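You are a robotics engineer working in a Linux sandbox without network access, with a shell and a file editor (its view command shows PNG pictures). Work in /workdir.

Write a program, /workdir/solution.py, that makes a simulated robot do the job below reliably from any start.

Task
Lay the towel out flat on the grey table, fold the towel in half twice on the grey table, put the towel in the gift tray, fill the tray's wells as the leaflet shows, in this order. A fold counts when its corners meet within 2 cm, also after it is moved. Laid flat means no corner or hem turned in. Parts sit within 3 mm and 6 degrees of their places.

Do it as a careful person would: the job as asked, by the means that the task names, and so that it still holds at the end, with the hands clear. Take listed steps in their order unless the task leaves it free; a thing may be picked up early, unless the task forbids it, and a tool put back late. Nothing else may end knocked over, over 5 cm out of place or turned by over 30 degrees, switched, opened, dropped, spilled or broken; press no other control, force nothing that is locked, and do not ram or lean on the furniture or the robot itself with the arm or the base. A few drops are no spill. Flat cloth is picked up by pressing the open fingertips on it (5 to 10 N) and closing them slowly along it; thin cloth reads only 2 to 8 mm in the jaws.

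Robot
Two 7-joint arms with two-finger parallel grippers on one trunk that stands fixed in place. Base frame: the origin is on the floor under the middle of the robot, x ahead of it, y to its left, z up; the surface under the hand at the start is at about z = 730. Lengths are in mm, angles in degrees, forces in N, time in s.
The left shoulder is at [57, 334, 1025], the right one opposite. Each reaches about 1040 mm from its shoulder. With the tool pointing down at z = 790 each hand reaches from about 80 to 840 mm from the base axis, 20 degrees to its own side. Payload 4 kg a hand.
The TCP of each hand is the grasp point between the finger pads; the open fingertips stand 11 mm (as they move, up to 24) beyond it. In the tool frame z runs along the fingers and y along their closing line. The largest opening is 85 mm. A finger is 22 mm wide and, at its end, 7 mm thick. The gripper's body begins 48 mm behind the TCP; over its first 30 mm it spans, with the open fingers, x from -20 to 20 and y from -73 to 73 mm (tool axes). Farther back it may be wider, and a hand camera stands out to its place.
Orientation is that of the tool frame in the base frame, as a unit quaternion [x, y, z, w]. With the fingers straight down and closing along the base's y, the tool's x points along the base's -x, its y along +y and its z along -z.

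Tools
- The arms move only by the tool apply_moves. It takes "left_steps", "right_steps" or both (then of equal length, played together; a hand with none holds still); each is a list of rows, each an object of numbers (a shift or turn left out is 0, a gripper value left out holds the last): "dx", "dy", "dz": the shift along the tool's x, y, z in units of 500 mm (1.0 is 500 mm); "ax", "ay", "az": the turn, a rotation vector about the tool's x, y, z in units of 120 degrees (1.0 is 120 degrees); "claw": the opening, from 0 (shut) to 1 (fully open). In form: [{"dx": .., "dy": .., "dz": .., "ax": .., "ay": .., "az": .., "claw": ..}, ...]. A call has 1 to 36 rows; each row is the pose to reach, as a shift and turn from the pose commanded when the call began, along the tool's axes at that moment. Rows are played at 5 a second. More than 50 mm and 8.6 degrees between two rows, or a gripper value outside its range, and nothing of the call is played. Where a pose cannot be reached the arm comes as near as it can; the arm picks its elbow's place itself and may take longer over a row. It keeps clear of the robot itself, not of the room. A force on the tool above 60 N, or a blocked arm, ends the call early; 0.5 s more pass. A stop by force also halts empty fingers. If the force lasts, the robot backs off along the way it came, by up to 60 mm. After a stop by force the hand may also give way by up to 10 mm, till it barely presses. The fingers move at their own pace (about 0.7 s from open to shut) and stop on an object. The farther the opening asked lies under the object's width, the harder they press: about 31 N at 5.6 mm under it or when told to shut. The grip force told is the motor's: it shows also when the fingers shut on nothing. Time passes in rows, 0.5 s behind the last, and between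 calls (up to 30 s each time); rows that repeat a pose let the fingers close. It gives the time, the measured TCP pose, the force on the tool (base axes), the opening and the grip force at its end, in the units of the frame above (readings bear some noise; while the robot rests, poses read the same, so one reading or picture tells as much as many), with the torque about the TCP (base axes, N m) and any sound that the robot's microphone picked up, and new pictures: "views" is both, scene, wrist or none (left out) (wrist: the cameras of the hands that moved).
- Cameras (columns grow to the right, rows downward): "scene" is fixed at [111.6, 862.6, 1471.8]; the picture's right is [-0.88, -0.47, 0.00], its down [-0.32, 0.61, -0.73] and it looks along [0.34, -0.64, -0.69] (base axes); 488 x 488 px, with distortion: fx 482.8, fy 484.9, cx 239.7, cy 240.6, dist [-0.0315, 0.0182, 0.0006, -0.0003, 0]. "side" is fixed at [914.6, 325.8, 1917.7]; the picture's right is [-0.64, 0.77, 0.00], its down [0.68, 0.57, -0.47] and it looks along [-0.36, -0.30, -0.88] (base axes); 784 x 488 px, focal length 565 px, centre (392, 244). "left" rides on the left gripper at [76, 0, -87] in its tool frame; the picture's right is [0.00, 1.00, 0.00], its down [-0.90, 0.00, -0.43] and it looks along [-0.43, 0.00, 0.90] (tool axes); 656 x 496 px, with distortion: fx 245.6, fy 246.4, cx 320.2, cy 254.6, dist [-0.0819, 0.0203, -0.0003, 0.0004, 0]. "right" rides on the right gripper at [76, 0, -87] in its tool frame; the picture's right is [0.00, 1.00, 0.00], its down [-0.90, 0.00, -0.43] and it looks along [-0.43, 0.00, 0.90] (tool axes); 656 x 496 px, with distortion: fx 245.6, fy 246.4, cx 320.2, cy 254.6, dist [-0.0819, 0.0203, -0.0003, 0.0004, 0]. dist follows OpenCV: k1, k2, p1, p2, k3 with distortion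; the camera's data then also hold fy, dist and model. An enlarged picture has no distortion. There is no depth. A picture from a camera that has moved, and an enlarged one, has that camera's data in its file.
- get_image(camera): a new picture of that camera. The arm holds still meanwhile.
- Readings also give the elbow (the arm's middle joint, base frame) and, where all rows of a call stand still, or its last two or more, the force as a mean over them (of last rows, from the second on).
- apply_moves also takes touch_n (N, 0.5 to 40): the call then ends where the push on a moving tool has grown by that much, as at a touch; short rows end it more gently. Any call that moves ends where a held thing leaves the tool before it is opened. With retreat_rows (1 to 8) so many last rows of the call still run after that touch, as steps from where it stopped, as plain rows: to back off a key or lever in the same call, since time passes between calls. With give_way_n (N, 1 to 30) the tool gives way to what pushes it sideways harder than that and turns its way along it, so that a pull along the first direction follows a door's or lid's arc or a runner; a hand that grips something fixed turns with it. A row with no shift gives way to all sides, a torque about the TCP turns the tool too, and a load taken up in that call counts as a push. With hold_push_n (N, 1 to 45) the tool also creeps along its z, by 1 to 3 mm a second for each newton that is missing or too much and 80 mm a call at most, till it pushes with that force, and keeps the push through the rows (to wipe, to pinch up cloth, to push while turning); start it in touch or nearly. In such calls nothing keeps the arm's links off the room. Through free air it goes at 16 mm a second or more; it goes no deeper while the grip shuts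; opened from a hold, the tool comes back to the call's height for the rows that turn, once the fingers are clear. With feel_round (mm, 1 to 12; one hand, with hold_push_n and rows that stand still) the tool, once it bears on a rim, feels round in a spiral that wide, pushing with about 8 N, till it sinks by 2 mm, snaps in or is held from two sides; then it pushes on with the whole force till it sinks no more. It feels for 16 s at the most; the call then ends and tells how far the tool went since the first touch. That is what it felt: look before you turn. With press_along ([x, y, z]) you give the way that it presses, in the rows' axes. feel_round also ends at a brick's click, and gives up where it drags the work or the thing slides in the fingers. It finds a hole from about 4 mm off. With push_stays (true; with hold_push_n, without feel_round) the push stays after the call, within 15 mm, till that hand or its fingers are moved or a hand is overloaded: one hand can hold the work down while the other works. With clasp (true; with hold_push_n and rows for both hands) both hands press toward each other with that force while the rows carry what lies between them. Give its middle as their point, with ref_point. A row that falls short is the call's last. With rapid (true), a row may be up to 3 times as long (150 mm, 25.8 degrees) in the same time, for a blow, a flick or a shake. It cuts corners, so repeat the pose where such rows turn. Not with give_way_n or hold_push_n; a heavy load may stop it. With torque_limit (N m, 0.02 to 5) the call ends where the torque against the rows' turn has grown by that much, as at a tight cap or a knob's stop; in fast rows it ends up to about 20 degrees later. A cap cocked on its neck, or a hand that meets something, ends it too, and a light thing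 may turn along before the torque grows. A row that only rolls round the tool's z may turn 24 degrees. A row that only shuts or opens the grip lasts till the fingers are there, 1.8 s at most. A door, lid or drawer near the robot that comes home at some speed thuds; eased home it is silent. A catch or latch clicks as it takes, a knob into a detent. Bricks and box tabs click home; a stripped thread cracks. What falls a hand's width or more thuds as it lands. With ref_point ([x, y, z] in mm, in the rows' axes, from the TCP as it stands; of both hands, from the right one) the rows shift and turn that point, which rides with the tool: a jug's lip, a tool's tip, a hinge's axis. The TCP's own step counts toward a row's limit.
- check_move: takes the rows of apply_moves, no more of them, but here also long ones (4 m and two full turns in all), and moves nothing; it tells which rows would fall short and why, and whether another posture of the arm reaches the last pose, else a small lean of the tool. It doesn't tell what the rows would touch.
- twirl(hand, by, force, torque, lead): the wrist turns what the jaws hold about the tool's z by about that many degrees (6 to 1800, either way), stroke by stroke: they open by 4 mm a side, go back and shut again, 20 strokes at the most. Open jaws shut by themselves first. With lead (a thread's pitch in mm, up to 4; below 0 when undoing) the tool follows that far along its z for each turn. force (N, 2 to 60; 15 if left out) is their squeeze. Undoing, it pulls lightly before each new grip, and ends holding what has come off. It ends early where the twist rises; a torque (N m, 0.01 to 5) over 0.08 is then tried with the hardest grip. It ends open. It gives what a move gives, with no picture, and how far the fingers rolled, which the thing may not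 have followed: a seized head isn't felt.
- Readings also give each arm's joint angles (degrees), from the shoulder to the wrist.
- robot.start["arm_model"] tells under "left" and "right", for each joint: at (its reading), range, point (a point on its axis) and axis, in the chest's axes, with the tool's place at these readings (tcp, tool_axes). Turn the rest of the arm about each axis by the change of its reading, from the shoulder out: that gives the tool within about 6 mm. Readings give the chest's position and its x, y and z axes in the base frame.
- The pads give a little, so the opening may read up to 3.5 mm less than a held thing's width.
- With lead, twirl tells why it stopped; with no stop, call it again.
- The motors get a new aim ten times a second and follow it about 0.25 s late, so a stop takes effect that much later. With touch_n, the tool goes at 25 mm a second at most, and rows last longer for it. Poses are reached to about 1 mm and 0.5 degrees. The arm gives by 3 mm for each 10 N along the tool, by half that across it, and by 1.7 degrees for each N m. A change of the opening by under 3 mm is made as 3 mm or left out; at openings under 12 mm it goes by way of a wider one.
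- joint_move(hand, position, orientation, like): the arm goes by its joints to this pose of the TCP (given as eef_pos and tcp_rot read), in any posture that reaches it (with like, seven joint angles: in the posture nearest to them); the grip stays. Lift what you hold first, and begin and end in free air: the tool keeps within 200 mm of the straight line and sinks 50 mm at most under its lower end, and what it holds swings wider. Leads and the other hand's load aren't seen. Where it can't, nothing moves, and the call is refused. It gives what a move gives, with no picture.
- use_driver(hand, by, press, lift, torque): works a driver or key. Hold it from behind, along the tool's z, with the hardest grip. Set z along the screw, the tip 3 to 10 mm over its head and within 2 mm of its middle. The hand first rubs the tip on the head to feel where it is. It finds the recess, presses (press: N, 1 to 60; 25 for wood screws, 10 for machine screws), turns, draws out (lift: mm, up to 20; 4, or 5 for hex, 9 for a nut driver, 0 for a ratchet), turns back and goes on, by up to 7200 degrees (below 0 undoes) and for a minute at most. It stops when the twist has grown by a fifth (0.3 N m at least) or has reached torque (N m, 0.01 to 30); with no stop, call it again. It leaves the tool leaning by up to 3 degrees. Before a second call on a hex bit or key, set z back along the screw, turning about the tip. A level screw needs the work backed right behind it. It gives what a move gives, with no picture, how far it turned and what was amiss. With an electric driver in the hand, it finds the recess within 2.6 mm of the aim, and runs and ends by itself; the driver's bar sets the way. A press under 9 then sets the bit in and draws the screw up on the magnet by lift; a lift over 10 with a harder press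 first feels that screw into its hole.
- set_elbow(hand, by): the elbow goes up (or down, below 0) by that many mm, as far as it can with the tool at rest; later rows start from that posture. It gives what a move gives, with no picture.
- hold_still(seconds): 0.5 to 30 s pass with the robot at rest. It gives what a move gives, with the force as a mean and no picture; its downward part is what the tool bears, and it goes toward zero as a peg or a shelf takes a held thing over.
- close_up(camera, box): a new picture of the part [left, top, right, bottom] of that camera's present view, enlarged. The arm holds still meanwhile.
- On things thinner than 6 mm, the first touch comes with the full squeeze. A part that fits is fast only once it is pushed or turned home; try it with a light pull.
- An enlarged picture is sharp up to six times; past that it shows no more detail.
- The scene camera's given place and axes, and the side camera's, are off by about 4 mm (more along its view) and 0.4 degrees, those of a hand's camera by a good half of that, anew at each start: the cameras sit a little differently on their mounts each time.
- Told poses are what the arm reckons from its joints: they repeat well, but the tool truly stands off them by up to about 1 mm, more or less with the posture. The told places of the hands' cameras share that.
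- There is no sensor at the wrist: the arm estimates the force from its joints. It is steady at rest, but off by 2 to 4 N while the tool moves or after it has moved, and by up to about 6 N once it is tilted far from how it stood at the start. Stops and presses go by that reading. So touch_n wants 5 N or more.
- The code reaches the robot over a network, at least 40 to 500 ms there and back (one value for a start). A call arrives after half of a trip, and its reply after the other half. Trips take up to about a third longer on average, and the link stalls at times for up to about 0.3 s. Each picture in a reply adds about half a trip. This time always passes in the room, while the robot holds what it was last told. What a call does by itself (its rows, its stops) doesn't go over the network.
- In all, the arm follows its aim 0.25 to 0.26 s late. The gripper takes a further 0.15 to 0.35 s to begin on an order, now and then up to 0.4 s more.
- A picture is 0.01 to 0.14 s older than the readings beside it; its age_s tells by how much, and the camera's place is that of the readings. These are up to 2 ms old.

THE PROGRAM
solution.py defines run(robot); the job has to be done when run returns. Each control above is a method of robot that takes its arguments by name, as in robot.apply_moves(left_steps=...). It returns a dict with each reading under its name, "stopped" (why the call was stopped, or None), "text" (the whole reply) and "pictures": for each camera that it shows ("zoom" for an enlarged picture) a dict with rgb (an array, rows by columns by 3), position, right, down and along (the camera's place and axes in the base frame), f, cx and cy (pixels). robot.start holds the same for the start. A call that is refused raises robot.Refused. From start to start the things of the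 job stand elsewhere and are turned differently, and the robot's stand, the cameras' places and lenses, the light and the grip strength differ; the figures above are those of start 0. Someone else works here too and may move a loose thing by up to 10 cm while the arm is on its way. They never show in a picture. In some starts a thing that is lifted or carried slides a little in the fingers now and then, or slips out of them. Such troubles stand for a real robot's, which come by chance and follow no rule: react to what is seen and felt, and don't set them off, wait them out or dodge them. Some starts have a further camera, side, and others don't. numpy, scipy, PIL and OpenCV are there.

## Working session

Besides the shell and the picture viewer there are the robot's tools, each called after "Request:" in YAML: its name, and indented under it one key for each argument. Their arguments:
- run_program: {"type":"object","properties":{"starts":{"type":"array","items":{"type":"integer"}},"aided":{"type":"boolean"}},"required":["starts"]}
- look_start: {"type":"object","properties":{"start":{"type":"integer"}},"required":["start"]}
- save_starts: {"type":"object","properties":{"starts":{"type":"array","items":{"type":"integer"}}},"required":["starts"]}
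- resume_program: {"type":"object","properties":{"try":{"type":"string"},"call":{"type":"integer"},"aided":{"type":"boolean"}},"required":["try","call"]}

Start 0 reads:
clock: 0.0
left_eef_pos: [471.2, 273.0, 1078.9]
left_tcp_rot: [-0.001, 1.0, -0.001, 0.002]
left_contact_force: [0.0, 0.0, 0.0]
left_moment: [0.0, 0.0, 0.0]
left_width: 85.2
left_gripper_force: 0.2
left_joint angles: [-34.1, 25.7, -65.0, 82.6, 23.2, 86.0, 149.7]
left_elbow: [201.9, 437.0, 1406.0]
right_eef_pos: [522.7, -146.4, 1001.3]
right_tcp_rot: [0.0, 1.0, -0.001, 0.0]
right_contact_force: [0.0, 0.0, 0.0]
right_moment: [0.0, 0.0, 0.0]
right_width: 85.2
right_gripper_force: 0.0
right_joint angles: [1.0, 32.1, -35.3, 77.3, 18.5, 76.4, 143.5]
right_elbow: [280.0, -333.2, 1383.0]
chest position: [-0.1, 0.1, 1024.8]
chest axes: [[1.0, -0.0002, 0.0], [0.0002, 1.0, 0.0], [0.0, 0.0, 1.0]]
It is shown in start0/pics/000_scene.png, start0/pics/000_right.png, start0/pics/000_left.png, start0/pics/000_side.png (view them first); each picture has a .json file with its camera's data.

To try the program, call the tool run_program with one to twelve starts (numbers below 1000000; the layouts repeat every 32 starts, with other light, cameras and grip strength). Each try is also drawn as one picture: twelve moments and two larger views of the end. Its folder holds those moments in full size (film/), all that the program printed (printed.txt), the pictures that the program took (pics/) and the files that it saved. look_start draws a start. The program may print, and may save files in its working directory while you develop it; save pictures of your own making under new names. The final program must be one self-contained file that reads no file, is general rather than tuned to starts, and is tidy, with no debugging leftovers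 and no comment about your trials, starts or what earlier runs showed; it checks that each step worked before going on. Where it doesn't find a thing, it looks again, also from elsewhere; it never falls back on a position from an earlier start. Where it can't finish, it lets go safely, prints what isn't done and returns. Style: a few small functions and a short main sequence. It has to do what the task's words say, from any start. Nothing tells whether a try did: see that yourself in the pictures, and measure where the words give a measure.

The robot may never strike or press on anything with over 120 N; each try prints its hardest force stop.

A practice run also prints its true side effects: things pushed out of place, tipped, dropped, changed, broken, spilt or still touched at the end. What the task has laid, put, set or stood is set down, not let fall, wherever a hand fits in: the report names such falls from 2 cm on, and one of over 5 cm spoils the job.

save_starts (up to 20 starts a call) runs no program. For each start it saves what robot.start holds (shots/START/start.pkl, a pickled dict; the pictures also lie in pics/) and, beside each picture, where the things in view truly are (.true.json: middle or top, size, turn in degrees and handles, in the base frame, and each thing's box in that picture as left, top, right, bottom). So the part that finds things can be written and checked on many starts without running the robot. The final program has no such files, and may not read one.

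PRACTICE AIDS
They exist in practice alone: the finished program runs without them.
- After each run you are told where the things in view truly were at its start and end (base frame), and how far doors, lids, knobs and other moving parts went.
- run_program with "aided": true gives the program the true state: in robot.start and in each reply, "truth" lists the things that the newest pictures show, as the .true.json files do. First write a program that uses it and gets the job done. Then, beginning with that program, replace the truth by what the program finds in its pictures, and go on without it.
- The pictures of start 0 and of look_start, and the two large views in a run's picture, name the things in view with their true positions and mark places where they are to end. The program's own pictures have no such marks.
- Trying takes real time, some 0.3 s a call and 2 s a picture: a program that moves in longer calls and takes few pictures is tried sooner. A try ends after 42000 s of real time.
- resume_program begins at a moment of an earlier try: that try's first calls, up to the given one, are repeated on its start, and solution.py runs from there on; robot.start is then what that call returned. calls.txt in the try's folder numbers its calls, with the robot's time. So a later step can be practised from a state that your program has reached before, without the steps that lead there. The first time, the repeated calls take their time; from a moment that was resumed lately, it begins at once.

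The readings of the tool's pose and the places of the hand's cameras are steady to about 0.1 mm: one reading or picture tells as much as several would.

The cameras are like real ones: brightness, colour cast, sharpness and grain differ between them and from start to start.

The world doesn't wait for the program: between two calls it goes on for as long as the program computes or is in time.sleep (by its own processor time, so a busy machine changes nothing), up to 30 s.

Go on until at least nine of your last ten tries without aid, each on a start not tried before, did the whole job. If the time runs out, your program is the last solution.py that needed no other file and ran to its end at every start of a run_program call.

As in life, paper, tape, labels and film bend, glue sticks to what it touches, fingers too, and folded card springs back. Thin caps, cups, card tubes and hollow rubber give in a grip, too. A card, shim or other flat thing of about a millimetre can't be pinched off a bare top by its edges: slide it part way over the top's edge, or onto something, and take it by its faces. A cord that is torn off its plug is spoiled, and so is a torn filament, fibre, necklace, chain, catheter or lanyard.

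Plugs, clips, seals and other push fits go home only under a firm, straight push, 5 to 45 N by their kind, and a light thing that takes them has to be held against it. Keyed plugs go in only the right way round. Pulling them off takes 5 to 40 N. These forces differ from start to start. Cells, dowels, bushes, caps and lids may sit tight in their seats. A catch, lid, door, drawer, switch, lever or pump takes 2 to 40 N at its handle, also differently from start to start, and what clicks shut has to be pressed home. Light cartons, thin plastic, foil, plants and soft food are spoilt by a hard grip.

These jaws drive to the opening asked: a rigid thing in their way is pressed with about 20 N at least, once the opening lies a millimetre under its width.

```bash
cd /workdir; ls -laR . | head -50; cat start0/pics/*.json; nproc; free -g; python3 -c "import cv2, numpy, scipy; print(cv2.__version__, numpy.__version__, scipy.__version__)"; python3 --version; pip list 2>/dev/null
```

```text
.:
total 16
drwxr-xr-x  4 agent agent 4096 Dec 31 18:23 .
drwxr-xr-x 22 root  root  4096 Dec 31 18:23 ..
drwxr-xr-x  2 agent agent 4096 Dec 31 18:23 pics
drwxr-xr-x  3 agent agent 4096 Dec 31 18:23 start0

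./pics:
total 8
drwxr-xr-x 2 agent agent 4096 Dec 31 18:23 .
drwxr-xr-x 4 agent agent 4096 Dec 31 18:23 ..

./start0:
total 12
drwxr-xr-x 3 agent agent 4096 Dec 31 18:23 .
drwxr-xr-x 4 agent agent 4096 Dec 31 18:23 ..
drwxr-xr-x 2 agent agent 4096 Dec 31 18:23 pics

./start0/pics:
total 1924
drwxr-xr-x 2 agent agent   4096 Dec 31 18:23 .
drwxr-xr-x 3 agent agent   4096 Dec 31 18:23 ..
-rw-r--r-- 1 agent agent    273 Jan  1  1970 000_left.json
-rw-r--r-- 1 agent agent 481404 Jan  1  1970 000_left.png
-rw-r--r-- 1 agent agent    272 Jan  1  1970 000_right.json
-rw-r--r-- 1 agent agent 468216 Jan  1  1970 000_right.png
-rw-r--r-- 1 agent agent    276 Jan  1  1970 000_scene.json
-rw-r--r-- 1 agent agent 326781 Jan  1  1970 000_scene.png
-rw-r--r-- 1 agent agent    195 Jan  1  1970 000_side.json
-rw-r--r-- 1 agent agent 661784 Jan  1  1970 000_side.png
{"position": [395.2, 272.8, 1166.3], "right": [-0.003, 1.0, -0.0018], "down": [0.9013, 0.0035, 0.4333], "along": [0.4333, -0.0004, -0.9013], "f": 245.6, "cx": 320.2, "cy": 254.6, "fy": 246.4, "dist": [-0.0819, 0.0203, -0.0003, 0.0004, 0], "model": "radial", "age_s": 0.038}{"position": [446.4, -146.7, 1087.1], "right": [-0.0007, 1.0, -0.0014], "down": [0.903, 0.0013, 0.4297], "along": [0.4297, -0.001, -0.903], "f": 245.6, "cx": 320.2, "cy": 254.6, "fy": 246.4, "dist": [-0.0819, 0.0203, -0.0003, 0.0004, 0], "model": "radial", "age_s": 0.028}{"position": [111.6, 862.6, 1471.8], "right": [-0.8846, -0.4663, 0.0], "down": [-0.3207, 0.6084, -0.7259], "along": [0.3385, -0.6422, -0.6878], "f": 482.8, "cx": 239.7, "cy": 240.6, "fy": 484.9, "dist": [-0.0315, 0.0182, 0.0006, -0.0003, 0], "model": "radial", "age_s": 0.036}{"position": [914.6, 325.8, 1917.7], "right": [-0.6388, 0.7694, 0.0], "down": [0.6807, 0.5652, -0.466], "along": [-0.3586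, -0.2977, -0.8848], "f": 564.6, "cx": 392.0, "cy": 244.0, "age_s": 0.043}2
               total        used        free      shared  buff/cache   available
Mem:               3           0           3           0           0           3
Swap:              0           0           0
4.12.0 2.3.5 1.16.1
Python 3.13.15
```

View /workdir/start0/pics/000_scene.png

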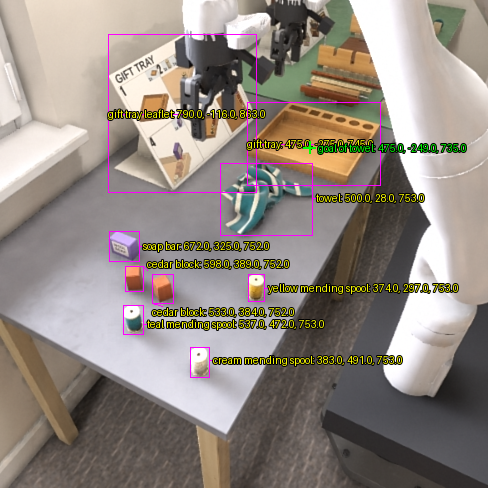

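View /workdir/start0/pics/000_side.png

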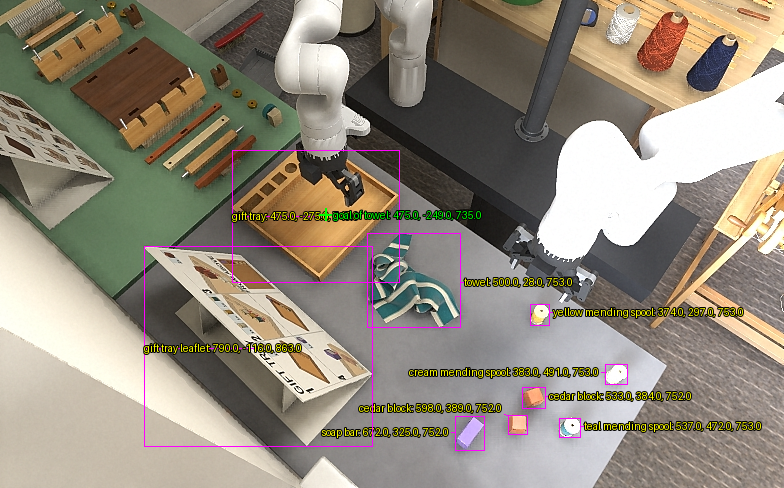

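View /workdir/start0/pics/000_left.png

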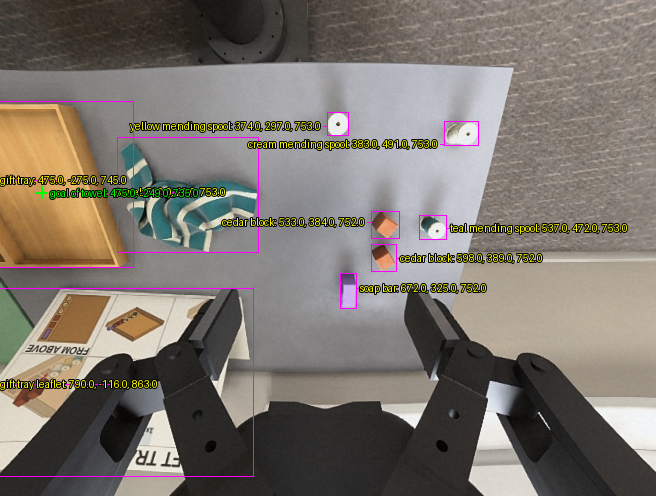

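View /workdir/start0/pics/000_right.png

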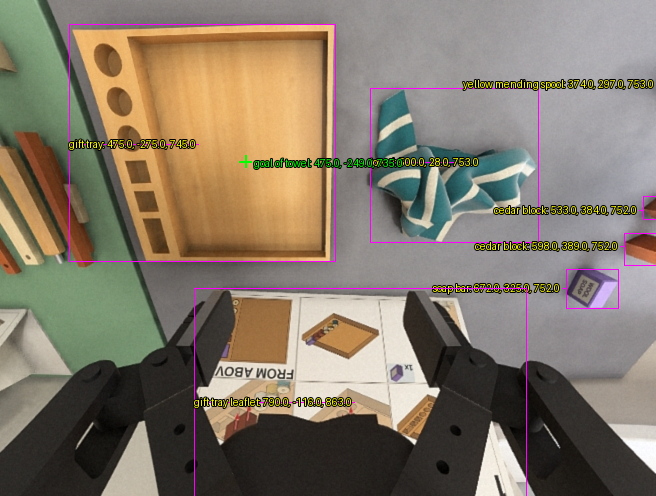

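```bash
cd /workdir; ls
```

```text
pics
start0
```

Request:
save_starts:
  starts: [0,1,2,3,4,5,6,7,8,9,10,11,12,13,14,15]

```text
shots/0: start.pkl, pics/000_scene.true.json, pics/000_right.true.json, pics/000_left.true.json, pics/000_side.true.json
shots/1: start.pkl, pics/000_scene.true.json, pics/000_right.true.json, pics/000_left.true.json, pics/000_side.true.json
shots/2: start.pkl, pics/000_scene.true.json, pics/000_right.true.json, pics/000_left.true.json, pics/000_side.true.json
shots/3: start.pkl, pics/000_scene.true.json, pics/000_right.true.json, pics/000_left.true.json, pics/000_side.true.json
shots/4: start.pkl, pics/000_scene.true.json, pics/000_right.true.json, pics/000_left.true.json, pics/000_side.true.json
shots/5: start.pkl, pics/000_scene.true.json, pics/000_right.true.json, pics/000_left.true.json, pics/000_side.true.json
shots/6: start.pkl, pics/000_scene.true.json, pics/000_right.true.json, pics/000_left.true.json, pics/000_side.true.json
shots/7: start.pkl, pics/000_scene.true.json, pics/000_right.true.json, pics/000_left.true.json, pics/000_side.true.json
shots/8: start.pkl, pics/000_scene.true.json, pics/000_right.true.json, pics/000_left.true.json, pics/000_side.true.json
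shots/9: start.pkl, pics/000_scene.true.json, pics/000_right.true.json, pics/000_left.true.json, pics/000_side.true.json
shots/10: start.pkl, pics/000_scene.true.json, pics/000_right.true.json, pics/000_left.true.json, pics/000_side.true.json
shots/11: start.pkl, pics/000_scene.true.json, pics/000_right.true.json, pics/000_left.true.json, pics/000_side.true.json
shots/12: start.pkl, pics/000_scene.true.json, pics/000_right.true.json, pics/000_left.true.json, pics/000_side.true.json
shots/13: start.pkl, pics/000_scene.true.json, pics/000_right.true.json, pics/000_left.true.json, pics/000_side.true.json
shots/14: start.pkl, pics/000_scene.true.json, pics/000_right.true.json, pics/000_left.true.json, pics/000_side.true.json
shots/15: start.pkl, pics/000_scene.true.json, pics/000_right.true.json, pics/000_left.true.json, pics/000_side.true.json
```

```bash
cd /workdir; ls shots/0 shots/0/pics; cat shots/0/pics/000_right.true.json; echo; cat shots/0/pics/000_scene.true.json; echo; python3 -c "
import pickle
s=pickle.load(open('shots/0/start.pkl','rb'))
for k,v in s.items():
    if k=='pictures':
        for c,p in v.items(): print(c,{a:(b.shape if hasattr(b,'shape') and b.size>10 else b) for a,b in p.items()})
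    else: print(k,repr(v))
"
```

```text
shots/0:
pics
start.pkl

shots/0/pics:
000_left.json
000_left.png
000_left.true.json
000_right.json
000_right.png
000_right.true.json
000_scene.json
000_scene.png
000_scene.true.json
000_side.json
000_side.png
000_side.true.json
{"time_s": 0.0, "things": [{"name": "towel", "centre": [500.0, 28.0, 753.0], "corners": [[596.0, 47.0, 731.0], [475.0, 160.0, 738.0], [390.0, -45.0, 741.0], [508.0, -74.0, 747.0]], "top_z": 798.0, "own_corners": [[529.0, 143.0, 732.0], [468.0, 47.0, 731.0], [390.0, -45.0, 741.0], [596.0, 47.0, 731.0]], "lies_open": 0.2, "box": [370, 88, 538, 242]}, {"name": "grey table", "top": [615.0, 55.0, 730.0], "size": [1010.0, 640.0], "yaw": -90.0}, {"name": "gift tray", "top": [475.0, -249.0, 735.0], "size": [222.0, 270.0], "yaw": -90.0}, {"name": "cedar block", "centre": [533.0, 384.0, 752.0], "size": [28.0, 28.0, 44.0], "yaw": -123.0, "tilt": 0, "foot_top_z": [730.0, 774.0], "box": [643, 196, 658, 219]}, {"name": "cedar block", "centre": [598.0, 389.0, 752.0], "size": [28.0, 28.0, 44.0], "yaw": 35.0, "tilt": 0, "foot_top_z": [730.0, 774.0], "box": [624, 233, 657, 265]}, {"name": "soap bar", "centre": [672.0, 325.0, 752.0], "size": [26.0, 54.0, 45.0], "yaw": 90.0, "tilt": 0, "foot_top_z": [730.0, 775.0], "box": [566, 269, 618, 308]}, {"name": "teal mending spool", "centre": [537.0, 472.0, 753.0], "size": [30.0, 30.0, 46.0], "yaw": 121.0, "tilt": 0, "foot_top_z": [730.0, 776.0]}, {"name": "yellow mending spool", "centre": [374.0, 297.0, 753.0], "size": [30.0, 30.0, 46.0], "yaw": -55.0, "tilt": 0, "foot_top_z": [730.0, 776.0], "box": [656, 75, 662, 94]}, {"name": "cream mending spool", "centre": [383.0, 491.0, 753.0], "size": [30.0, 30.0, 46.0], "yaw": 59.0, "tilt": 0, "foot_top_z": [730.0, 776.0]}, {"name": "gift tray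 leaflet", "centre": [790.0, -116.0, 863.0], "size": [420.0, 193.0, 265.0], "yaw": -92.0, "tilt": 0, "foot_top_z": [730.0, 995.0], "box": [194, 288, 526, 513]}, {"name": "gift tray", "centre": [475.0, -275.0, 745.0], "size": [286.0, 282.0, 30.0], "yaw": -90.0, "tilt": 0, "foot_top_z": [730.0, 760.0], "box": [69, 24, 335, 261]}]}
{"time_s": 0.0, "things": [{"name": "towel", "centre": [500.0, 28.0, 753.0], "corners": [[596.0, 47.0, 731.0], [475.0, 160.0, 738.0], [390.0, -45.0, 741.0], [508.0, -74.0, 747.0]], "top_z": 798.0, "own_corners": [[529.0, 143.0, 732.0], [468.0, 47.0, 731.0], [390.0, -45.0, 741.0], [596.0, 47.0, 731.0]], "lies_open": 0.2, "box": [220, 163, 312, 235]}, {"name": "grey table", "top": [615.0, 55.0, 730.0], "size": [1010.0, 640.0], "yaw": -90.0}, {"name": "gift tray", "top": [475.0, -249.0, 735.0], "size": [222.0, 270.0], "yaw": -90.0}, {"name": "cedar block", "centre": [533.0, 384.0, 752.0], "size": [28.0, 28.0, 44.0], "yaw": -123.0, "tilt": 0, "foot_top_z": [730.0, 774.0], "box": [152, 274, 173, 303]}, {"name": "cedar block", "centre": [598.0, 389.0, 752.0], "size": [28.0, 28.0, 44.0], "yaw": 35.0, "tilt": 0, "foot_top_z": [730.0, 774.0], "box": [125, 266, 143, 291]}, {"name": "soap bar", "centre": [672.0, 325.0, 752.0], "size": [26.0, 54.0, 45.0], "yaw": 90.0, "tilt": 0, "foot_top_z": [730.0, 775.0], "box": [109, 231, 139, 261]}, {"name": "teal mending spool", "centre": [537.0, 472.0, 753.0], "size": [30.0, 30.0, 46.0], "yaw": 121.0, "tilt": 0, "foot_top_z": [730.0, 776.0], "box": [123, 305, 143, 334]}, {"name": "yellow mending spool", "centre": [374.0, 297.0, 753.0], "size": [30.0, 30.0, 46.0], "yaw": -55.0, "tilt": 0, "foot_top_z": [730.0, 776.0], "box": [248, 274, 264, 301]}, {"name": "cream mending spool", "centre": [383.0, 491.0, 753.0], "size":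 [30.0, 30.0, 46.0], "yaw": 59.0, "tilt": 0, "foot_top_z": [730.0, 776.0], "box": [190, 347, 209, 377]}, {"name": "gift tray leaflet", "centre": [790.0, -116.0, 863.0], "size": [420.0, 193.0, 265.0], "yaw": -92.0, "tilt": 0, "foot_top_z": [730.0, 995.0], "box": [108, 34, 256, 192]}, {"name": "gift tray", "centre": [475.0, -275.0, 745.0], "size": [286.0, 282.0, 30.0], "yaw": -90.0, "tilt": 0, "foot_top_z": [730.0, 760.0], "box": [247, 102, 380, 185]}]}
stopped None
text 'clock: 0.0\nleft_eef_pos: [471.2, 273.0, 1078.9]\nleft_tcp_rot: [-0.001, 1.0, -0.001, 0.002]\nleft_contact_force: [0.0, 0.0, 0.0]\nleft_moment: [0.0, 0.0, 0.0]\nleft_width: 85.2\nleft_gripper_force: 0.2\nleft_joint angles: [-34.1, 25.7, -65.0, 82.6, 23.2, 86.0, 149.7]\nleft_elbow: [201.9, 437.0, 1406.0]\nright_eef_pos: [522.7, -146.4, 1001.3]\nright_tcp_rot: [0.0, 1.0, -0.001, 0.0]\nright_contact_force: [0.0, 0.0, 0.0]\nright_moment: [0.0, 0.0, 0.0]\nright_width: 85.2\nright_gripper_force: 0.0\nright_joint angles: [1.0, 32.1, -35.3, 77.3, 18.5, 76.4, 143.5]\nright_elbow: [280.0, -333.2, 1383.0]\nchest position: [-0.1, 0.1, 1024.8]\nchest axes: [[1.0, -0.0002, 0.0], [0.0002, 1.0, 0.0], [0.0, 0.0, 1.0]]'
clock 0.0
left_eef_pos [471.2, 273.0, 1078.9]
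left_tcp_rot [-0.001, 1.0, -0.001, 0.002]
left_contact_force [0.0, 0.0, 0.0]
left_moment [0.0, 0.0, 0.0]
left_width 85.2
left_gripper_force 0.2
left_joint angles [-34.1, 25.7, -65.0, 82.6, 23.2, 86.0, 149.7]
left_elbow [201.9, 437.0, 1406.0]
right_eef_pos [522.7, -146.4, 1001.3]
right_tcp_rot [0.0, 1.0, -0.001, 0.0]
right_contact_force [0.0, 0.0, 0.0]
right_moment [0.0, 0.0, 0.0]
right_width 85.2
right_gripper_force 0.0
right_joint angles [1.0, 32.1, -35.3, 77.3, 18.5, 76.4, 143.5]
right_elbow [280.0, -333.2, 1383.0]
chest position [-0.1, 0.1, 1024.8]
chest axes [[1.0, -0.0002, 0.0], [0.0002, 1.0, 0.0], [0.0, 0.0, 1.0]]
scene {'position': array([ 111.6,  862.6, 1471.8]), 'right': array([-0.8846, -0.4663,  0.    ]), 'down': array([-0.3207,  0.6084, -0.7259]), 'along': array([ 0.3385, -0.6422, -0.6878]), 'f': 482.8, 'cx': 239.7, 'cy': 240.6, 'fy': 484.9, 'dist': array([-0.0315,  0.0182,  0.0006, -0.0003,  0.    ]), 'model': 'radial', 'age_s': 0.036, 'rgb': (488, 488, 3)}
right {'position': array([ 446.4, -146.7, 1087.1]), 'right': array([-7.0e-04,  1.0e+00, -1.4e-03]), 'down': array([0.903 , 0.0013, 0.4297]), 'along': array([ 0.4297, -0.001 , -0.903 ]), 'f': 245.6, 'cx': 320.2, 'cy': 254.6, 'fy': 246.4, 'dist': array([-0.0819,  0.0203, -0.0003,  0.0004,  0.    ]), 'model': 'radial', 'age_s': 0.028, 'rgb': (496, 656, 3)}
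left {'position': array([ 395.2,  272.8, 1166.3]), 'right': array([-0.003 ,  1.    , -0.0018]), 'down': array([0.9013, 0.0035, 0.4333]), 'along': array([ 4.333e-01, -4.000e-04, -9.013e-01]), 'f': 245.6, 'cx': 320.2, 'cy': 254.6, 'fy': 246.4, 'dist': array([-0.0819,  0.0203, -0.0003,  0.0004,  0.    ]), 'model': 'radial', 'age_s': 0.038, 'rgb': (496, 656, 3)}
side {'position': array([ 914.6,  325.8, 1917.7]), 'right': array([-0.6388,  0.7694,  0.    ]), 'down': array([ 0.6807,  0.5652, -0.466 ]), 'along': array([-0.3586, -0.2977, -0.8848]), 'f': 564.6, 'cx': 392.0, 'cy': 244.0, 'age_s': 0.043, 'rgb': (488, 784, 3)}
arm_model {'left': {'at': [-34.09, 25.71, -65.04, 82.6, 23.23, 86.01, 149.67], 'range': [[-175.0, 175.0], [-126.0, 126.0], [-175.0, 175.0], [2.0, 145.0], [-175.0, 175.0], [-117.0, 117.0], [-175.0, 175.0]], 'point': [[60.0, 330.0, -128.4], [57.0, 334.5, 0.0], [129.0, 390.9, 189.6], [201.8, 436.9, 381.6], [378.7, 327.1, 370.5], [470.0, 273.8, 363.5], [470.5, 273.4, 196.1]], 'axis': [[0.0, 0.0, -1.0], [-0.5605, 0.8281, 0.0], [0.3593, 0.2432, 0.901], [0.44, 0.8073, -0.3933], [0.8624, -0.5019, -0.0655], [0.503, 0.8643, 0.0003], [0.0036, -0.0018, -1.0]], 'slides': [False, False, False, False, False, False, False], 'tcp': [471.0, 273.1, 54.0], 'tool_axes': [[-1.0, -0.0022, -0.0036], [-0.0022, 1.0, -0.0018], [0.0036, -0.0018, -1.0]]}, 'right': {'at': [0.98, 32.09, -35.3, 77.3, 18.48, 76.35, 143.54], 'range': [[-175.0, 175.0], [-126.0, 126.0], [-175.0, 175.0], [2.0, 145.0], [-175.0, 175.0], [-117.0, 117.0], [-175.0, 175.0]], 'point': [[60.0, -330.0, -128.4], [60.1, -335.4, 0.0], [172.0, -339.8, 178.2], [280.5, -332.8, 358.4], [440.2, -207.3, 311.0], [522.9, -146.0, 286.0], [522.8, -146.1, 118.5]], 'axis': [[0.0, 0.0, 1.0], [-0.0172, 0.9999, 0.0], [-0.5312, -0.0091, -0.8472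], [-0.5034, 0.8077, 0.307], [-0.7816, -0.5772, 0.2367], [-0.5942, 0.8043, -0.001], [0.0, 0.0013, 1.0]], 'slides': [False, False, False, False, False, False, False], 'tcp': [522.8, -146.3, -23.5], 'tool_axes': [[-1.0, 0.0, 0.0], [0.0, 1.0, -0.0013], [0.0, -0.0013, -1.0]]}}
```

Request:
save_starts:
  starts: [16,17,18,19,20,21,22,23,24,25,26,27,28,29,30,31]

```text
shots/16: start.pkl, pics/000_scene.true.json, pics/000_right.true.json, pics/000_left.true.json, pics/000_side.true.json
shots/17: start.pkl, pics/000_scene.true.json, pics/000_right.true.json, pics/000_left.true.json, pics/000_side.true.json
shots/18: start.pkl, pics/000_scene.true.json, pics/000_right.true.json, pics/000_left.true.json, pics/000_side.true.json
shots/19: start.pkl, pics/000_scene.true.json, pics/000_right.true.json, pics/000_left.true.json, pics/000_side.true.json
shots/20: start.pkl, pics/000_scene.true.json, pics/000_right.true.json, pics/000_left.true.json, pics/000_side.true.json
shots/21: start.pkl, pics/000_scene.true.json, pics/000_right.true.json, pics/000_left.true.json, pics/000_side.true.json
shots/22: start.pkl, pics/000_scene.true.json, pics/000_right.true.json, pics/000_left.true.json, pics/000_side.true.json
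shots/23: start.pkl, pics/000_scene.true.json, pics/000_right.true.json, pics/000_left.true.json, pics/000_side.true.json
shots/24: start.pkl, pics/000_scene.true.json, pics/000_right.true.json, pics/000_left.true.json, pics/000_side.true.json
shots/25: start.pkl, pics/000_scene.true.json, pics/000_right.true.json, pics/000_left.true.json, pics/000_side.true.json
shots/26: start.pkl, pics/000_scene.true.json, pics/000_right.true.json, pics/000_left.true.json, pics/000_side.true.json
shots/27: start.pkl, pics/000_scene.true.json, pics/000_right.true.json, pics/000_left.true.json, pics/000_side.true.json
shots/28: start.pkl, pics/000_scene.true.json, pics/000_right.true.json, pics/000_left.true.json, pics/000_side.true.json
shots/29: start.pkl, pics/000_scene.true.json, pics/000_right.true.json, pics/000_left.true.json, pics/000_side.true.json
shots/30: start.pkl, pics/000_scene.true.json, pics/000_right.true.json, pics/000_left.true.json, pics/000_side.true.json
shots/31: start.pkl, pics/000_scene.true.json, pics/000_right.true.json, pics/000_left.true.json, pics/000_side.true.json
```

```bash
cd /workdir; mkdir -p dev; cat > dev/summ.py <<'E'
import json,pickle,sys,glob
for s in range(32):
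    st=pickle.load(open(f'shots/{s}/start.pkl','rb'))
    th={}
    for f in glob.glob(f'shots/{s}/pics/*.true.json'):
        for t in json.load(open(f))['things']:
            key=(t['name'],tuple(t.get('centre',t.get('top'))))
            th[key]=t
    print('==',s,list(st['pictures']),st['left_eef_pos'],st['right_eef_pos'],st['chest position'], {c:(p['rgb'].shape[:2],p['f']) for c,p in st['pictures'].items()})
    for k,t in sorted(th.items()):
        print('   ',k,t.get('size'),t.get('yaw'),t.get('lies_open',''),t.get('own_corners',''),t.get('top_z',''))
E
python3 dev/summ.py > dev/summ.txt; head -150 dev/summ.txt
```

```text
== 0 ['scene', 'right', 'left', 'side'] [471.2, 273.0, 1078.9] [522.7, -146.4, 1001.3] [-0.1, 0.1, 1024.8] {'scene': ((488, 488), 482.8), 'right': ((496, 656), 245.6), 'left': ((496, 656), 245.6), 'side': ((488, 784), 564.6)}
    ('cedar block', (533.0, 384.0, 752.0)) [28.0, 28.0, 44.0] -123.0   
    ('cedar block', (598.0, 389.0, 752.0)) [28.0, 28.0, 44.0] 35.0   
    ('cream mending spool', (383.0, 491.0, 753.0)) [30.0, 30.0, 46.0] 59.0   
    ('gift tray', (475.0, -275.0, 745.0)) [286.0, 282.0, 30.0] -90.0   
    ('gift tray', (475.0, -249.0, 735.0)) [222.0, 270.0] -90.0   
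    ('gift tray leaflet', (790.0, -116.0, 863.0)) [420.0, 193.0, 265.0] -92.0   
    ('grey table', (615.0, 55.0, 730.0)) [1010.0, 640.0] -90.0   
    ('soap bar', (672.0, 325.0, 752.0)) [26.0, 54.0, 45.0] 90.0   
    ('teal mending spool', (537.0, 472.0, 753.0)) [30.0, 30.0, 46.0] 121.0   
    ('towel', (500.0, 28.0, 753.0)) None None 0.2 [[529.0, 143.0, 732.0], [468.0, 47.0, 731.0], [390.0, -45.0, 741.0], [596.0, 47.0, 731.0]] 798.0
    ('yellow mending spool', (374.0, 297.0, 753.0)) [30.0, 30.0, 46.0] -55.0   
== 1 ['scene', 'right', 'left', 'side'] [487.7, 240.2, 1046.6] [492.6, -230.2, 1033.8] [-0.0, 0.0, 1024.7] {'scene': ((488, 488), 361.1), 'right': ((496, 656), 245.6), 'left': ((496, 656), 245.6), 'side': ((488, 784), 670.4)}
    ('cedar block', (347.0, 434.0, 752.0)) [28.0, 28.0, 44.0] 171.0   
    ('cedar block', (622.0, 221.0, 752.0)) [28.0, 28.0, 44.0] 43.0   
    ('cream mending spool', (633.0, 308.0, 753.0)) [30.0, 30.0, 46.0] 132.0   
    ('gift tray', (475.0, -375.0, 745.0)) [286.0, 282.0, 30.0] -90.0   
    ('gift tray', (475.0, -349.0, 735.0)) [222.0, 270.0] -90.0   
    ('gift tray leaflet', (774.0, -142.0, 863.0)) [420.0, 193.0, 265.0] -79.0   
    ('grey table', (615.0, -45.0, 730.0)) [1010.0, 640.0] -90.0   
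    ('soap bar', (709.0, 178.0, 752.0)) [26.0, 54.0, 45.0] -76.0   
    ('teal mending spool', (532.0, 305.0, 753.0)) [30.0, 30.0, 46.0] -134.0   
    ('towel', (557.0, -58.0, 751.0)) None None 0.2 [[573.0, 53.0, 731.0], [525.0, -92.0, 731.0], [456.0, -161.0, 741.0], [654.0, -21.0, 731.0]] 801.0
    ('yellow mending spool', (347.0, 288.0, 753.0)) [30.0, 30.0, 46.0] -57.0   
== 2 ['scene', 'right', 'left', 'side'] [415.2, 470.0, 1077.6] [374.9, 31.2, 1020.5] [-0.0, 0.0, 1024.8] {'scene': ((488, 488), 449.9), 'right': ((496, 656), 245.6), 'left': ((496, 656), 245.6), 'side': ((488, 784), 527.1)}
    ('cedar block', (609.0, 543.0, 752.0)) [28.0, 28.0, 44.0] 125.0   
    ('cedar block', (736.0, 401.0, 752.0)) [28.0, 28.0, 44.0] -174.0   
    ('cream mending spool', (449.0, 567.0, 753.0)) [30.0, 30.0, 46.0] 78.0   
    ('gift tray', (525.0, -125.0, 745.0)) [286.0, 282.0, 30.0] -90.0   
    ('gift tray', (525.0, -99.0, 735.0)) [222.0, 270.0] -90.0   
    ('grey table', (665.0, 205.0, 730.0)) [1010.0, 640.0] -90.0   
    ('soap bar', (431.0, 669.0, 752.0)) [26.0, 54.0, 45.0] -126.0   
    ('teal mending spool', (667.0, 510.0, 753.0)) [30.0, 30.0, 46.0] 28.0   
    ('towel', (548.0, 311.0, 758.0)) None None 0.18 [[507.0, 412.0, 740.0], [512.0, 295.0, 731.0], [506.0, 214.0, 732.0], [636.0, 366.0, 735.0]] 816.0
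    ('yellow mending spool', (651.0, 598.0, 753.0)) [30.0, 30.0, 46.0] 160.0   
== 3 ['scene', 'right', 'left', 'side'] [466.8, 277.9, 1011.7] [520.6, -154.5, 1010.6] [-0.2, -0.0, 1024.9] {'scene': ((488, 488), 588.8), 'right': ((496, 656), 245.6), 'left': ((496, 656), 245.6), 'side': ((488, 784), 670.4)}
    ('cedar block', (487.0, 315.0, 752.0)) [28.0, 28.0, 44.0] 121.0   
    ('cedar block', (554.0, 425.0, 752.0)) [28.0, 28.0, 44.0] 3.0   
    ('cream mending spool', (789.0, 290.0, 753.0)) [30.0, 30.0, 46.0] 73.0   
    ('gift tray', (575.0, -275.0, 745.0)) [286.0, 282.0, 30.0] -90.0   
    ('gift tray', (575.0, -249.0, 735.0)) [222.0, 270.0] -90.0   
    ('gift tray leaflet', (894.0, -218.0, 863.0)) [420.0, 193.0, 265.0] -80.0   
    ('grey table', (715.0, 55.0, 730.0)) [1010.0, 640.0] -90.0   
    ('soap bar', (626.0, 477.0, 752.0)) [26.0, 54.0, 45.0] -93.0   
    ('teal mending spool', (434.0, 370.0, 753.0)) [30.0, 30.0, 46.0] 70.0   
    ('towel', (675.0, 51.0, 756.0)) None None 0.22 [[648.0, 166.0, 736.0], [631.0, 41.0, 731.0], [614.0, -52.0, 731.0], [761.0, 128.0, 733.0]] 812.0
    ('yellow mending spool', (624.0, 384.0, 753.0)) [30.0, 30.0, 46.0] -119.0   
== 4 ['scene', 'right', 'left', 'side'] [474.6, 264.6, 1076.8] [437.6, -142.5, 1085.1] [-0.0, 0.0, 1024.9] {'scene': ((488, 488), 459.1), 'right': ((496, 656), 245.6), 'left': ((496, 656), 245.6), 'side': ((488, 784), 604.5)}
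    ('cedar block', (519.0, 275.0, 752.0)) [28.0, 28.0, 44.0] 43.0   
    ('cedar block', (641.0, 275.0, 752.0)) [28.0, 28.0, 44.0] -147.0   
    ('cream mending spool', (453.0, 486.0, 753.0)) [30.0, 30.0, 46.0] 178.0   
    ('gift tray', (475.0, -325.0, 745.0)) [286.0, 282.0, 30.0] -90.0   
    ('gift tray', (475.0, -299.0, 735.0)) [222.0, 270.0] -90.0   
    ('grey table', (615.0, 5.0, 730.0)) [1010.0, 640.0] -90.0   
    ('soap bar', (356.0, 403.0, 752.0)) [26.0, 54.0, 45.0] -13.0   
    ('teal mending spool', (304.0, 482.0, 753.0)) [30.0, 30.0, 46.0] -87.0   
    ('towel', (569.0, 74.0, 756.0)) None None 0.19 [[527.0, 192.0, 745.0], [528.0, 81.0, 736.0], [494.0, -27.0, 741.0], [644.0, 123.0, 731.0]] 810.0
    ('yellow mending spool', (521.0, 414.0, 753.0)) [30.0, 30.0, 46.0] -144.0   
== 5 ['scene', 'right', 'left', 'side'] [448.3, 307.0, 1064.7] [438.7, -137.5, 1050.1] [0.0, 0.0, 1024.7] {'scene': ((488, 488), 464.4), 'right': ((496, 656), 245.6), 'left': ((496, 656), 245.6), 'side': ((488, 784), 670.4)}
    ('cedar block', (436.0, 454.0, 752.0)) [28.0, 28.0, 44.0] 10.0   
    ('cedar block', (469.0, 332.0, 752.0)) [28.0, 28.0, 44.0] 77.0   
    ('cream mending spool', (524.0, 494.0, 753.0)) [30.0, 30.0, 46.0] -127.0   
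    ('gift tray', (475.0, -275.0, 745.0)) [286.0, 282.0, 30.0] -90.0   
    ('gift tray', (475.0, -249.0, 735.0)) [222.0, 270.0] -90.0   
    ('gift tray leaflet', (794.0, -121.0, 863.0)) [420.0, 193.0, 265.0] -87.0   
    ('grey table', (615.0, 55.0, 730.0)) [1010.0, 640.0] -90.0   
    ('soap bar', (614.0, 397.0, 752.0)) [26.0, 54.0, 45.0] -32.0   
    ('teal mending spool', (359.0, 399.0, 753.0)) [30.0, 30.0, 46.0] 163.0   
    ('towel', (459.0, 95.0, 753.0)) None None 0.2 [[422.0, 207.0, 736.0], [425.0, 84.0, 731.0], [418.0, -11.0, 732.0], [524.0, 160.0, 731.0]] 813.0
    ('yellow mending spool', (526.0, 377.0, 753.0)) [30.0, 30.0, 46.0] -126.0   
== 6 ['scene', 'right', 'left', 'side'] [483.1, 250.2, 1067.0] [424.7, -176.9, 1083.7] [0.0, -0.1, 1024.8] {'scene': ((488, 488), 409.1), 'right': ((496, 656), 245.6), 'left': ((496, 656), 245.6), 'side': ((488, 784), 378.1)}
    ('cedar block', (326.0, 319.0, 752.0)) [28.0, 28.0, 44.0] -8.0   
    ('cedar block', (380.0, 304.0, 752.0)) [28.0, 28.0, 44.0] 8.0   
    ('cream mending spool', (717.0, 111.0, 753.0)) [30.0, 30.0, 46.0] 107.0   
    ('gift tray', (425.0, -375.0, 745.0)) [286.0, 282.0, 30.0] -90.0   
    ('gift tray', (425.0, -349.0, 735.0)) [222.0, 270.0] -90.0   
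    ('gift tray leaflet', (734.0, -264.0, 863.0)) [420.0, 193.0, 265.0] -79.0   
    ('grey table', (565.0, -45.0, 730.0)) [1010.0, 640.0] -90.0   
    ('soap bar', (298.0, 372.0, 752.0)) [26.0, 54.0, 45.0] 112.0   
    ('teal mending spool', (658.0, 248.0, 753.0)) [30.0, 30.0, 46.0] 84.0   
    ('towel', (497.0, -68.0, 756.0)) None None 0.21 [[511.0, 44.0, 731.0], [452.0, -47.0, 731.0], [393.0, -111.0, 743.0], [596.0, -40.0, 731.0]] 800.0
    ('yellow mending spool', (512.0, 356.0, 753.0)) [30.0, 30.0, 46.0] -8.0   
== 7 ['scene', 'right', 'left', 'side'] [464.3, 283.0, 1034.5] [509.7, -189.3, 1015.6] [-0.0, 0.0, 1024.8] {'scene': ((488, 488), 438.4), 'right': ((496, 656), 245.6), 'left': ((496, 656), 245.6), 'side': ((488, 784), 544.4)}
    ('cedar block', (402.0, 386.0, 752.0)) [28.0, 28.0, 44.0] -40.0   
    ('cedar block', (508.0, 276.0, 752.0)) [28.0, 28.0, 44.0] 174.0   
    ('cream mending spool', (409.0, 300.0, 753.0)) [30.0, 30.0, 46.0] -83.0   
    ('gift tray', (425.0, -325.0, 745.0)) [286.0, 282.0, 30.0] -90.0   
    ('gift tray', (425.0, -299.0, 735.0)) [222.0, 270.0] -90.0   
    ('gift tray leaflet', (734.0, -154.0, 863.0)) [420.0, 193.0, 265.0] -99.0   
    ('grey table', (565.0, 5.0, 730.0)) [1010.0, 640.0] -90.0   
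    ('soap bar', (583.0, 327.0, 752.0)) [26.0, 54.0, 45.0] 18.0   
    ('teal mending spool', (409.0, 446.0, 753.0)) [30.0, 30.0, 46.0] -84.0   
    ('towel', (401.0, -10.0, 754.0)) None None 0.26 [[383.0, 138.0, 737.0], [355.0, -2.0, 731.0], [338.0, -135.0, 731.0], [471.0, 42.0, 731.0]] 802.0
    ('yellow mending spool', (298.0, 214.0, 753.0)) [30.0, 30.0, 46.0] -134.0   
== 8 ['scene', 'right', 'left', 'side'] [508.4, 192.6, 1039.6] [416.5, -195.0, 1071.6] [-0.1, -0.0, 1024.8] {'scene': ((488, 488), 443.2), 'right': ((496, 656), 245.6), 'left': ((496, 656), 245.6), 'side': ((488, 784), 458.6)}
    ('cedar block', (286.0, 85.0, 752.0)) [28.0, 28.0, 44.0] -86.0   
    ('cedar block', (644.0, 177.0, 752.0)) [28.0, 28.0, 44.0] 35.0   
    ('cream mending spool', (566.0, 161.0, 753.0)) [30.0, 30.0, 46.0] 22.0   
    ('gift tray', (425.0, -425.0, 745.0)) [286.0, 282.0, 30.0] -90.0   
    ('gift tray', (425.0, -399.0, 735.0)) [222.0, 270.0] -90.0   
    ('gift tray leaflet', (739.0, -194.0, 863.0)) [420.0, 193.0, 265.0] -82.0   
    ('grey table', (565.0, -95.0, 730.0)) [1010.0, 640.0] -90.0   
    ('soap bar', (619.0, 256.0, 752.0)) [26.0, 54.0, 45.0] 178.0   
    ('teal mending spool', (498.0, 391.0, 753.0)) [30.0, 30.0, 46.0] -44.0   
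    ('towel', (512.0, -74.0, 753.0)) None None 0.2 [[466.0, 21.0, 731.0], [477.0, -107.0, 731.0], [470.0, -168.0, 731.0], [554.0, -23.0, 731.0]] 804.0
    ('yellow mending spool', (390.0, 300.0, 753.0)) [30.0, 30.0, 46.0] -80.0   
== 9 ['scene', 'right', 'left', 'side'] [435.8, 147.1, 1050.5] [442.1, -316.3, 1048.0] [-0.1, -0.1, 1024.7] {'scene': ((488, 488), 430.0), 'right': ((496, 656), 245.6), 'left': ((496, 656), 245.6), 'side': ((488, 784), 647.3)}
    ('cedar block', (297.0, 160.0, 752.0)) [28.0, 28.0, 44.0] 97.0   
    ('cedar block', (598.0, 228.0, 752.0)) [28.0, 28.0, 44.0] 114.0   
    ('cream mending spool', (408.0, 354.0, 753.0)) [30.0, 30.0, 46.0] -137.0   
    ('gift tray', (375.0, -425.0, 745.0)) [286.0, 282.0, 30.0] -90.0   
    ('gift tray', (375.0, -399.0, 735.0)) [222.0, 270.0] -90.0   
    ('gift tray leaflet', (677.0, -360.0, 863.0)) [420.0, 193.0, 265.0] -100.0   
    ('grey table', (515.0, -95.0, 730.0)) [1010.0, 640.0] -90.0   
    ('soap bar', (374.0, 186.0, 752.0)) [26.0, 54.0, 45.0] 32.0   
    ('teal mending spool', (365.0, 252.0, 753.0)) [30.0, 30.0, 46.0] 62.0   
    ('towel', (440.0, -19.0, 756.0)) None None 0.2 [[423.0, 93.0, 740.0], [387.0, -10.0, 731.0], [370.0, -110.0, 735.0], [486.0, 64.0, 731.0]] 814.0
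    ('yellow mending spool', (266.0, 329.0, 753.0)) [30.0, 30.0, 46.0] 153.0   
== 10 ['scene', 'right', 'left', 'side'] [500.4, 211.7, 1002.8] [502.9, -206.7, 1006.4] [-0.1, -0.0, 1024.8] {'scene': ((488, 488), 431.4), 'right': ((496, 656), 245.6), 'left': ((496, 656), 245.6), 'side': ((488, 784), 670.4)}
    ('cedar block', (477.0, 401.0, 752.0)) [28.0, 28.0, 44.0] -97.0   
    ('cedar block', (582.0, 382.0, 752.0)) [28.0, 28.0, 44.0] 70.0   
    ('cream mending spool', (443.0, 236.0, 753.0)) [30.0, 30.0, 46.0] -51.0   
    ('gift tray', (475.0, -375.0, 745.0)) [286.0, 282.0, 30.0] -90.0   
    ('gift tray', (475.0, -349.0, 735.0)) [222.0, 270.0] -90.0   
    ('gift tray leaflet', (753.0, -226.0, 863.0)) [420.0, 193.0, 265.0] -95.0   
    ('grey table', (615.0, -45.0, 730.0)) [1010.0, 640.0] -90.0   
    ('soap bar', (672.0, 275.0, 752.0)) [26.0, 54.0, 45.0] -9.0   
    ('teal mending spool', (544.0, 319.0, 753.0)) [30.0, 30.0, 46.0] 126.0   
    ('towel', (529.0, -1.0, 752.0)) None None 0.19 [[543.0, 108.0, 731.0], [473.0, 2.0, 731.0], [445.0, -109.0, 752.0], [581.0, 41.0, 731.0]] 794.0
    ('yellow mending spool', (595.0, 210.0, 753.0)) [30.0, 30.0, 46.0] 148.0   
== 11 ['scene', 'right', 'left', 'side'] [506.9, 556.2, 1012.2] [372.3, 57.2, 1074.3] [-0.0, 0.1, 1025.0] {'scene': ((488, 488), 458.8), 'right': ((496, 656), 245.6), 'left': ((496, 656), 245.6), 'side': ((488, 784), 669.7)}
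    ('cedar block', (310.0, 525.0, 752.0)) [28.0, 28.0, 44.0] -30.0   
    ('cedar block', (458.0, 727.0, 752.0)) [28.0, 28.0, 44.0] -41.0   
    ('cream mending spool', (394.0, 652.0, 753.0)) [30.0, 30.0, 46.0] 168.0   
    ('gift tray', (425.0, -25.0, 745.0)) [286.0, 282.0, 30.0] -90.0   
    ('gift tray', (425.0, 1.0, 735.0)) [222.0, 270.0] -90.0   
    ('gift tray leaflet', (707.0, 217.0, 863.0)) [420.0, 193.0, 265.0] -86.0   
    ('grey table', (565.0, 305.0, 730.0)) [1010.0, 640.0] -90.0   
    ('soap bar', (491.0, 544.0, 752.0)) [26.0, 54.0, 45.0] -54.0   
    ('teal mending spool', (300.0, 594.0, 753.0)) [30.0, 30.0, 46.0] 26.0   
    ('towel', (471.0, 316.0, 756.0)) None None 0.2 [[419.0, 425.0, 735.0], [435.0, 302.0, 731.0], [428.0, 191.0, 733.0], [506.0, 394.0, 736.0]] 804.0
    ('yellow mending spool', (681.0, 698.0, 753.0)) [30.0, 30.0, 46.0] -70.0   
== 12 ['scene', 'right', 'left', 'side'] [473.0, 562.8, 1029.7] [409.5, -357.6, 1084.1] [0.0, 0.0, 1024.8] {'scene': ((488, 488), 517.1), 'right': ((496, 656), 245.6), 'left': ((496, 656), 245.6), 'side': ((488, 784), 670.4)}
    ('cedar block', (334.0, 240.0, 752.0)) [28.0, 28.0, 44.0] 19.0   
    ('cedar block', (535.0, 218.0, 752.0)) [28.0, 28.0, 44.0] -171.0   
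    ('cream mending spool', (407.0, 266.0, 753.0)) [30.0, 30.0, 46.0] -132.0   
    ('gift tray', (375.0, -475.0, 745.0)) [286.0, 282.0, 30.0] -90.0   
    ('gift tray', (375.0, -449.0, 735.0)) [222.0, 270.0] -90.0   
    ('gift tray leaflet', (684.0, -277.0, 863.0)) [420.0, 193.0, 265.0] -99.0   
    ('grey table', (515.0, -145.0, 730.0)) [1010.0, 640.0] -90.0   
```

```bash
cd /workdir; cat > dev/mont.py <<'E'
import cv2,sys,numpy as np
def mont(files,cols,scale,out,labels=None):
    ims=[]
    for i,f in enumerate(files):
        im=cv2.imread(f) if isinstance(f,str) else f
        im=cv2.resize(im,None,fx=scale,fy=scale,interpolation=cv2.INTER_AREA if scale<1 else cv2.INTER_CUBIC)
        cv2.putText(im,str(labels[i]) if labels else (f.split('/')[-1] if isinstance(f,str) else str(i)),(4,16),0,0.5,(0,0,255),1,cv2.LINE_AA)
        ims.append(im)
    h=max(i.shape[0] for i in ims);w=max(i.shape[1] for i in ims)
    rows=(len(ims)+cols-1)//cols
    M=np.zeros((rows*h,cols*w,3),np.uint8)
    for i,im in enumerate(ims):
        M[i//cols*h:i//cols*h+im.shape[0],i%cols*w:i%cols*w+im.shape[1]]=im
    cv2.imwrite(out,M)
if __name__=='__main__':
    mont(sys.argv[4:],int(sys.argv[2]),float(sys.argv[3]),sys.argv[1])
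E
python3 -c "
import sys; sys.path.insert(0,'dev')
from mont import *
mont([f'shots/{s}/pics/000_scene.png' for s in range(16)],4,0.9,'dev/m1.png',list(range(16)))
mont([f'shots/{s}/pics/000_scene.png' for s in range(16,32)],4,0.9,'dev/m2.png',list(range(16,32)))
"
```

```text
(no output)
```

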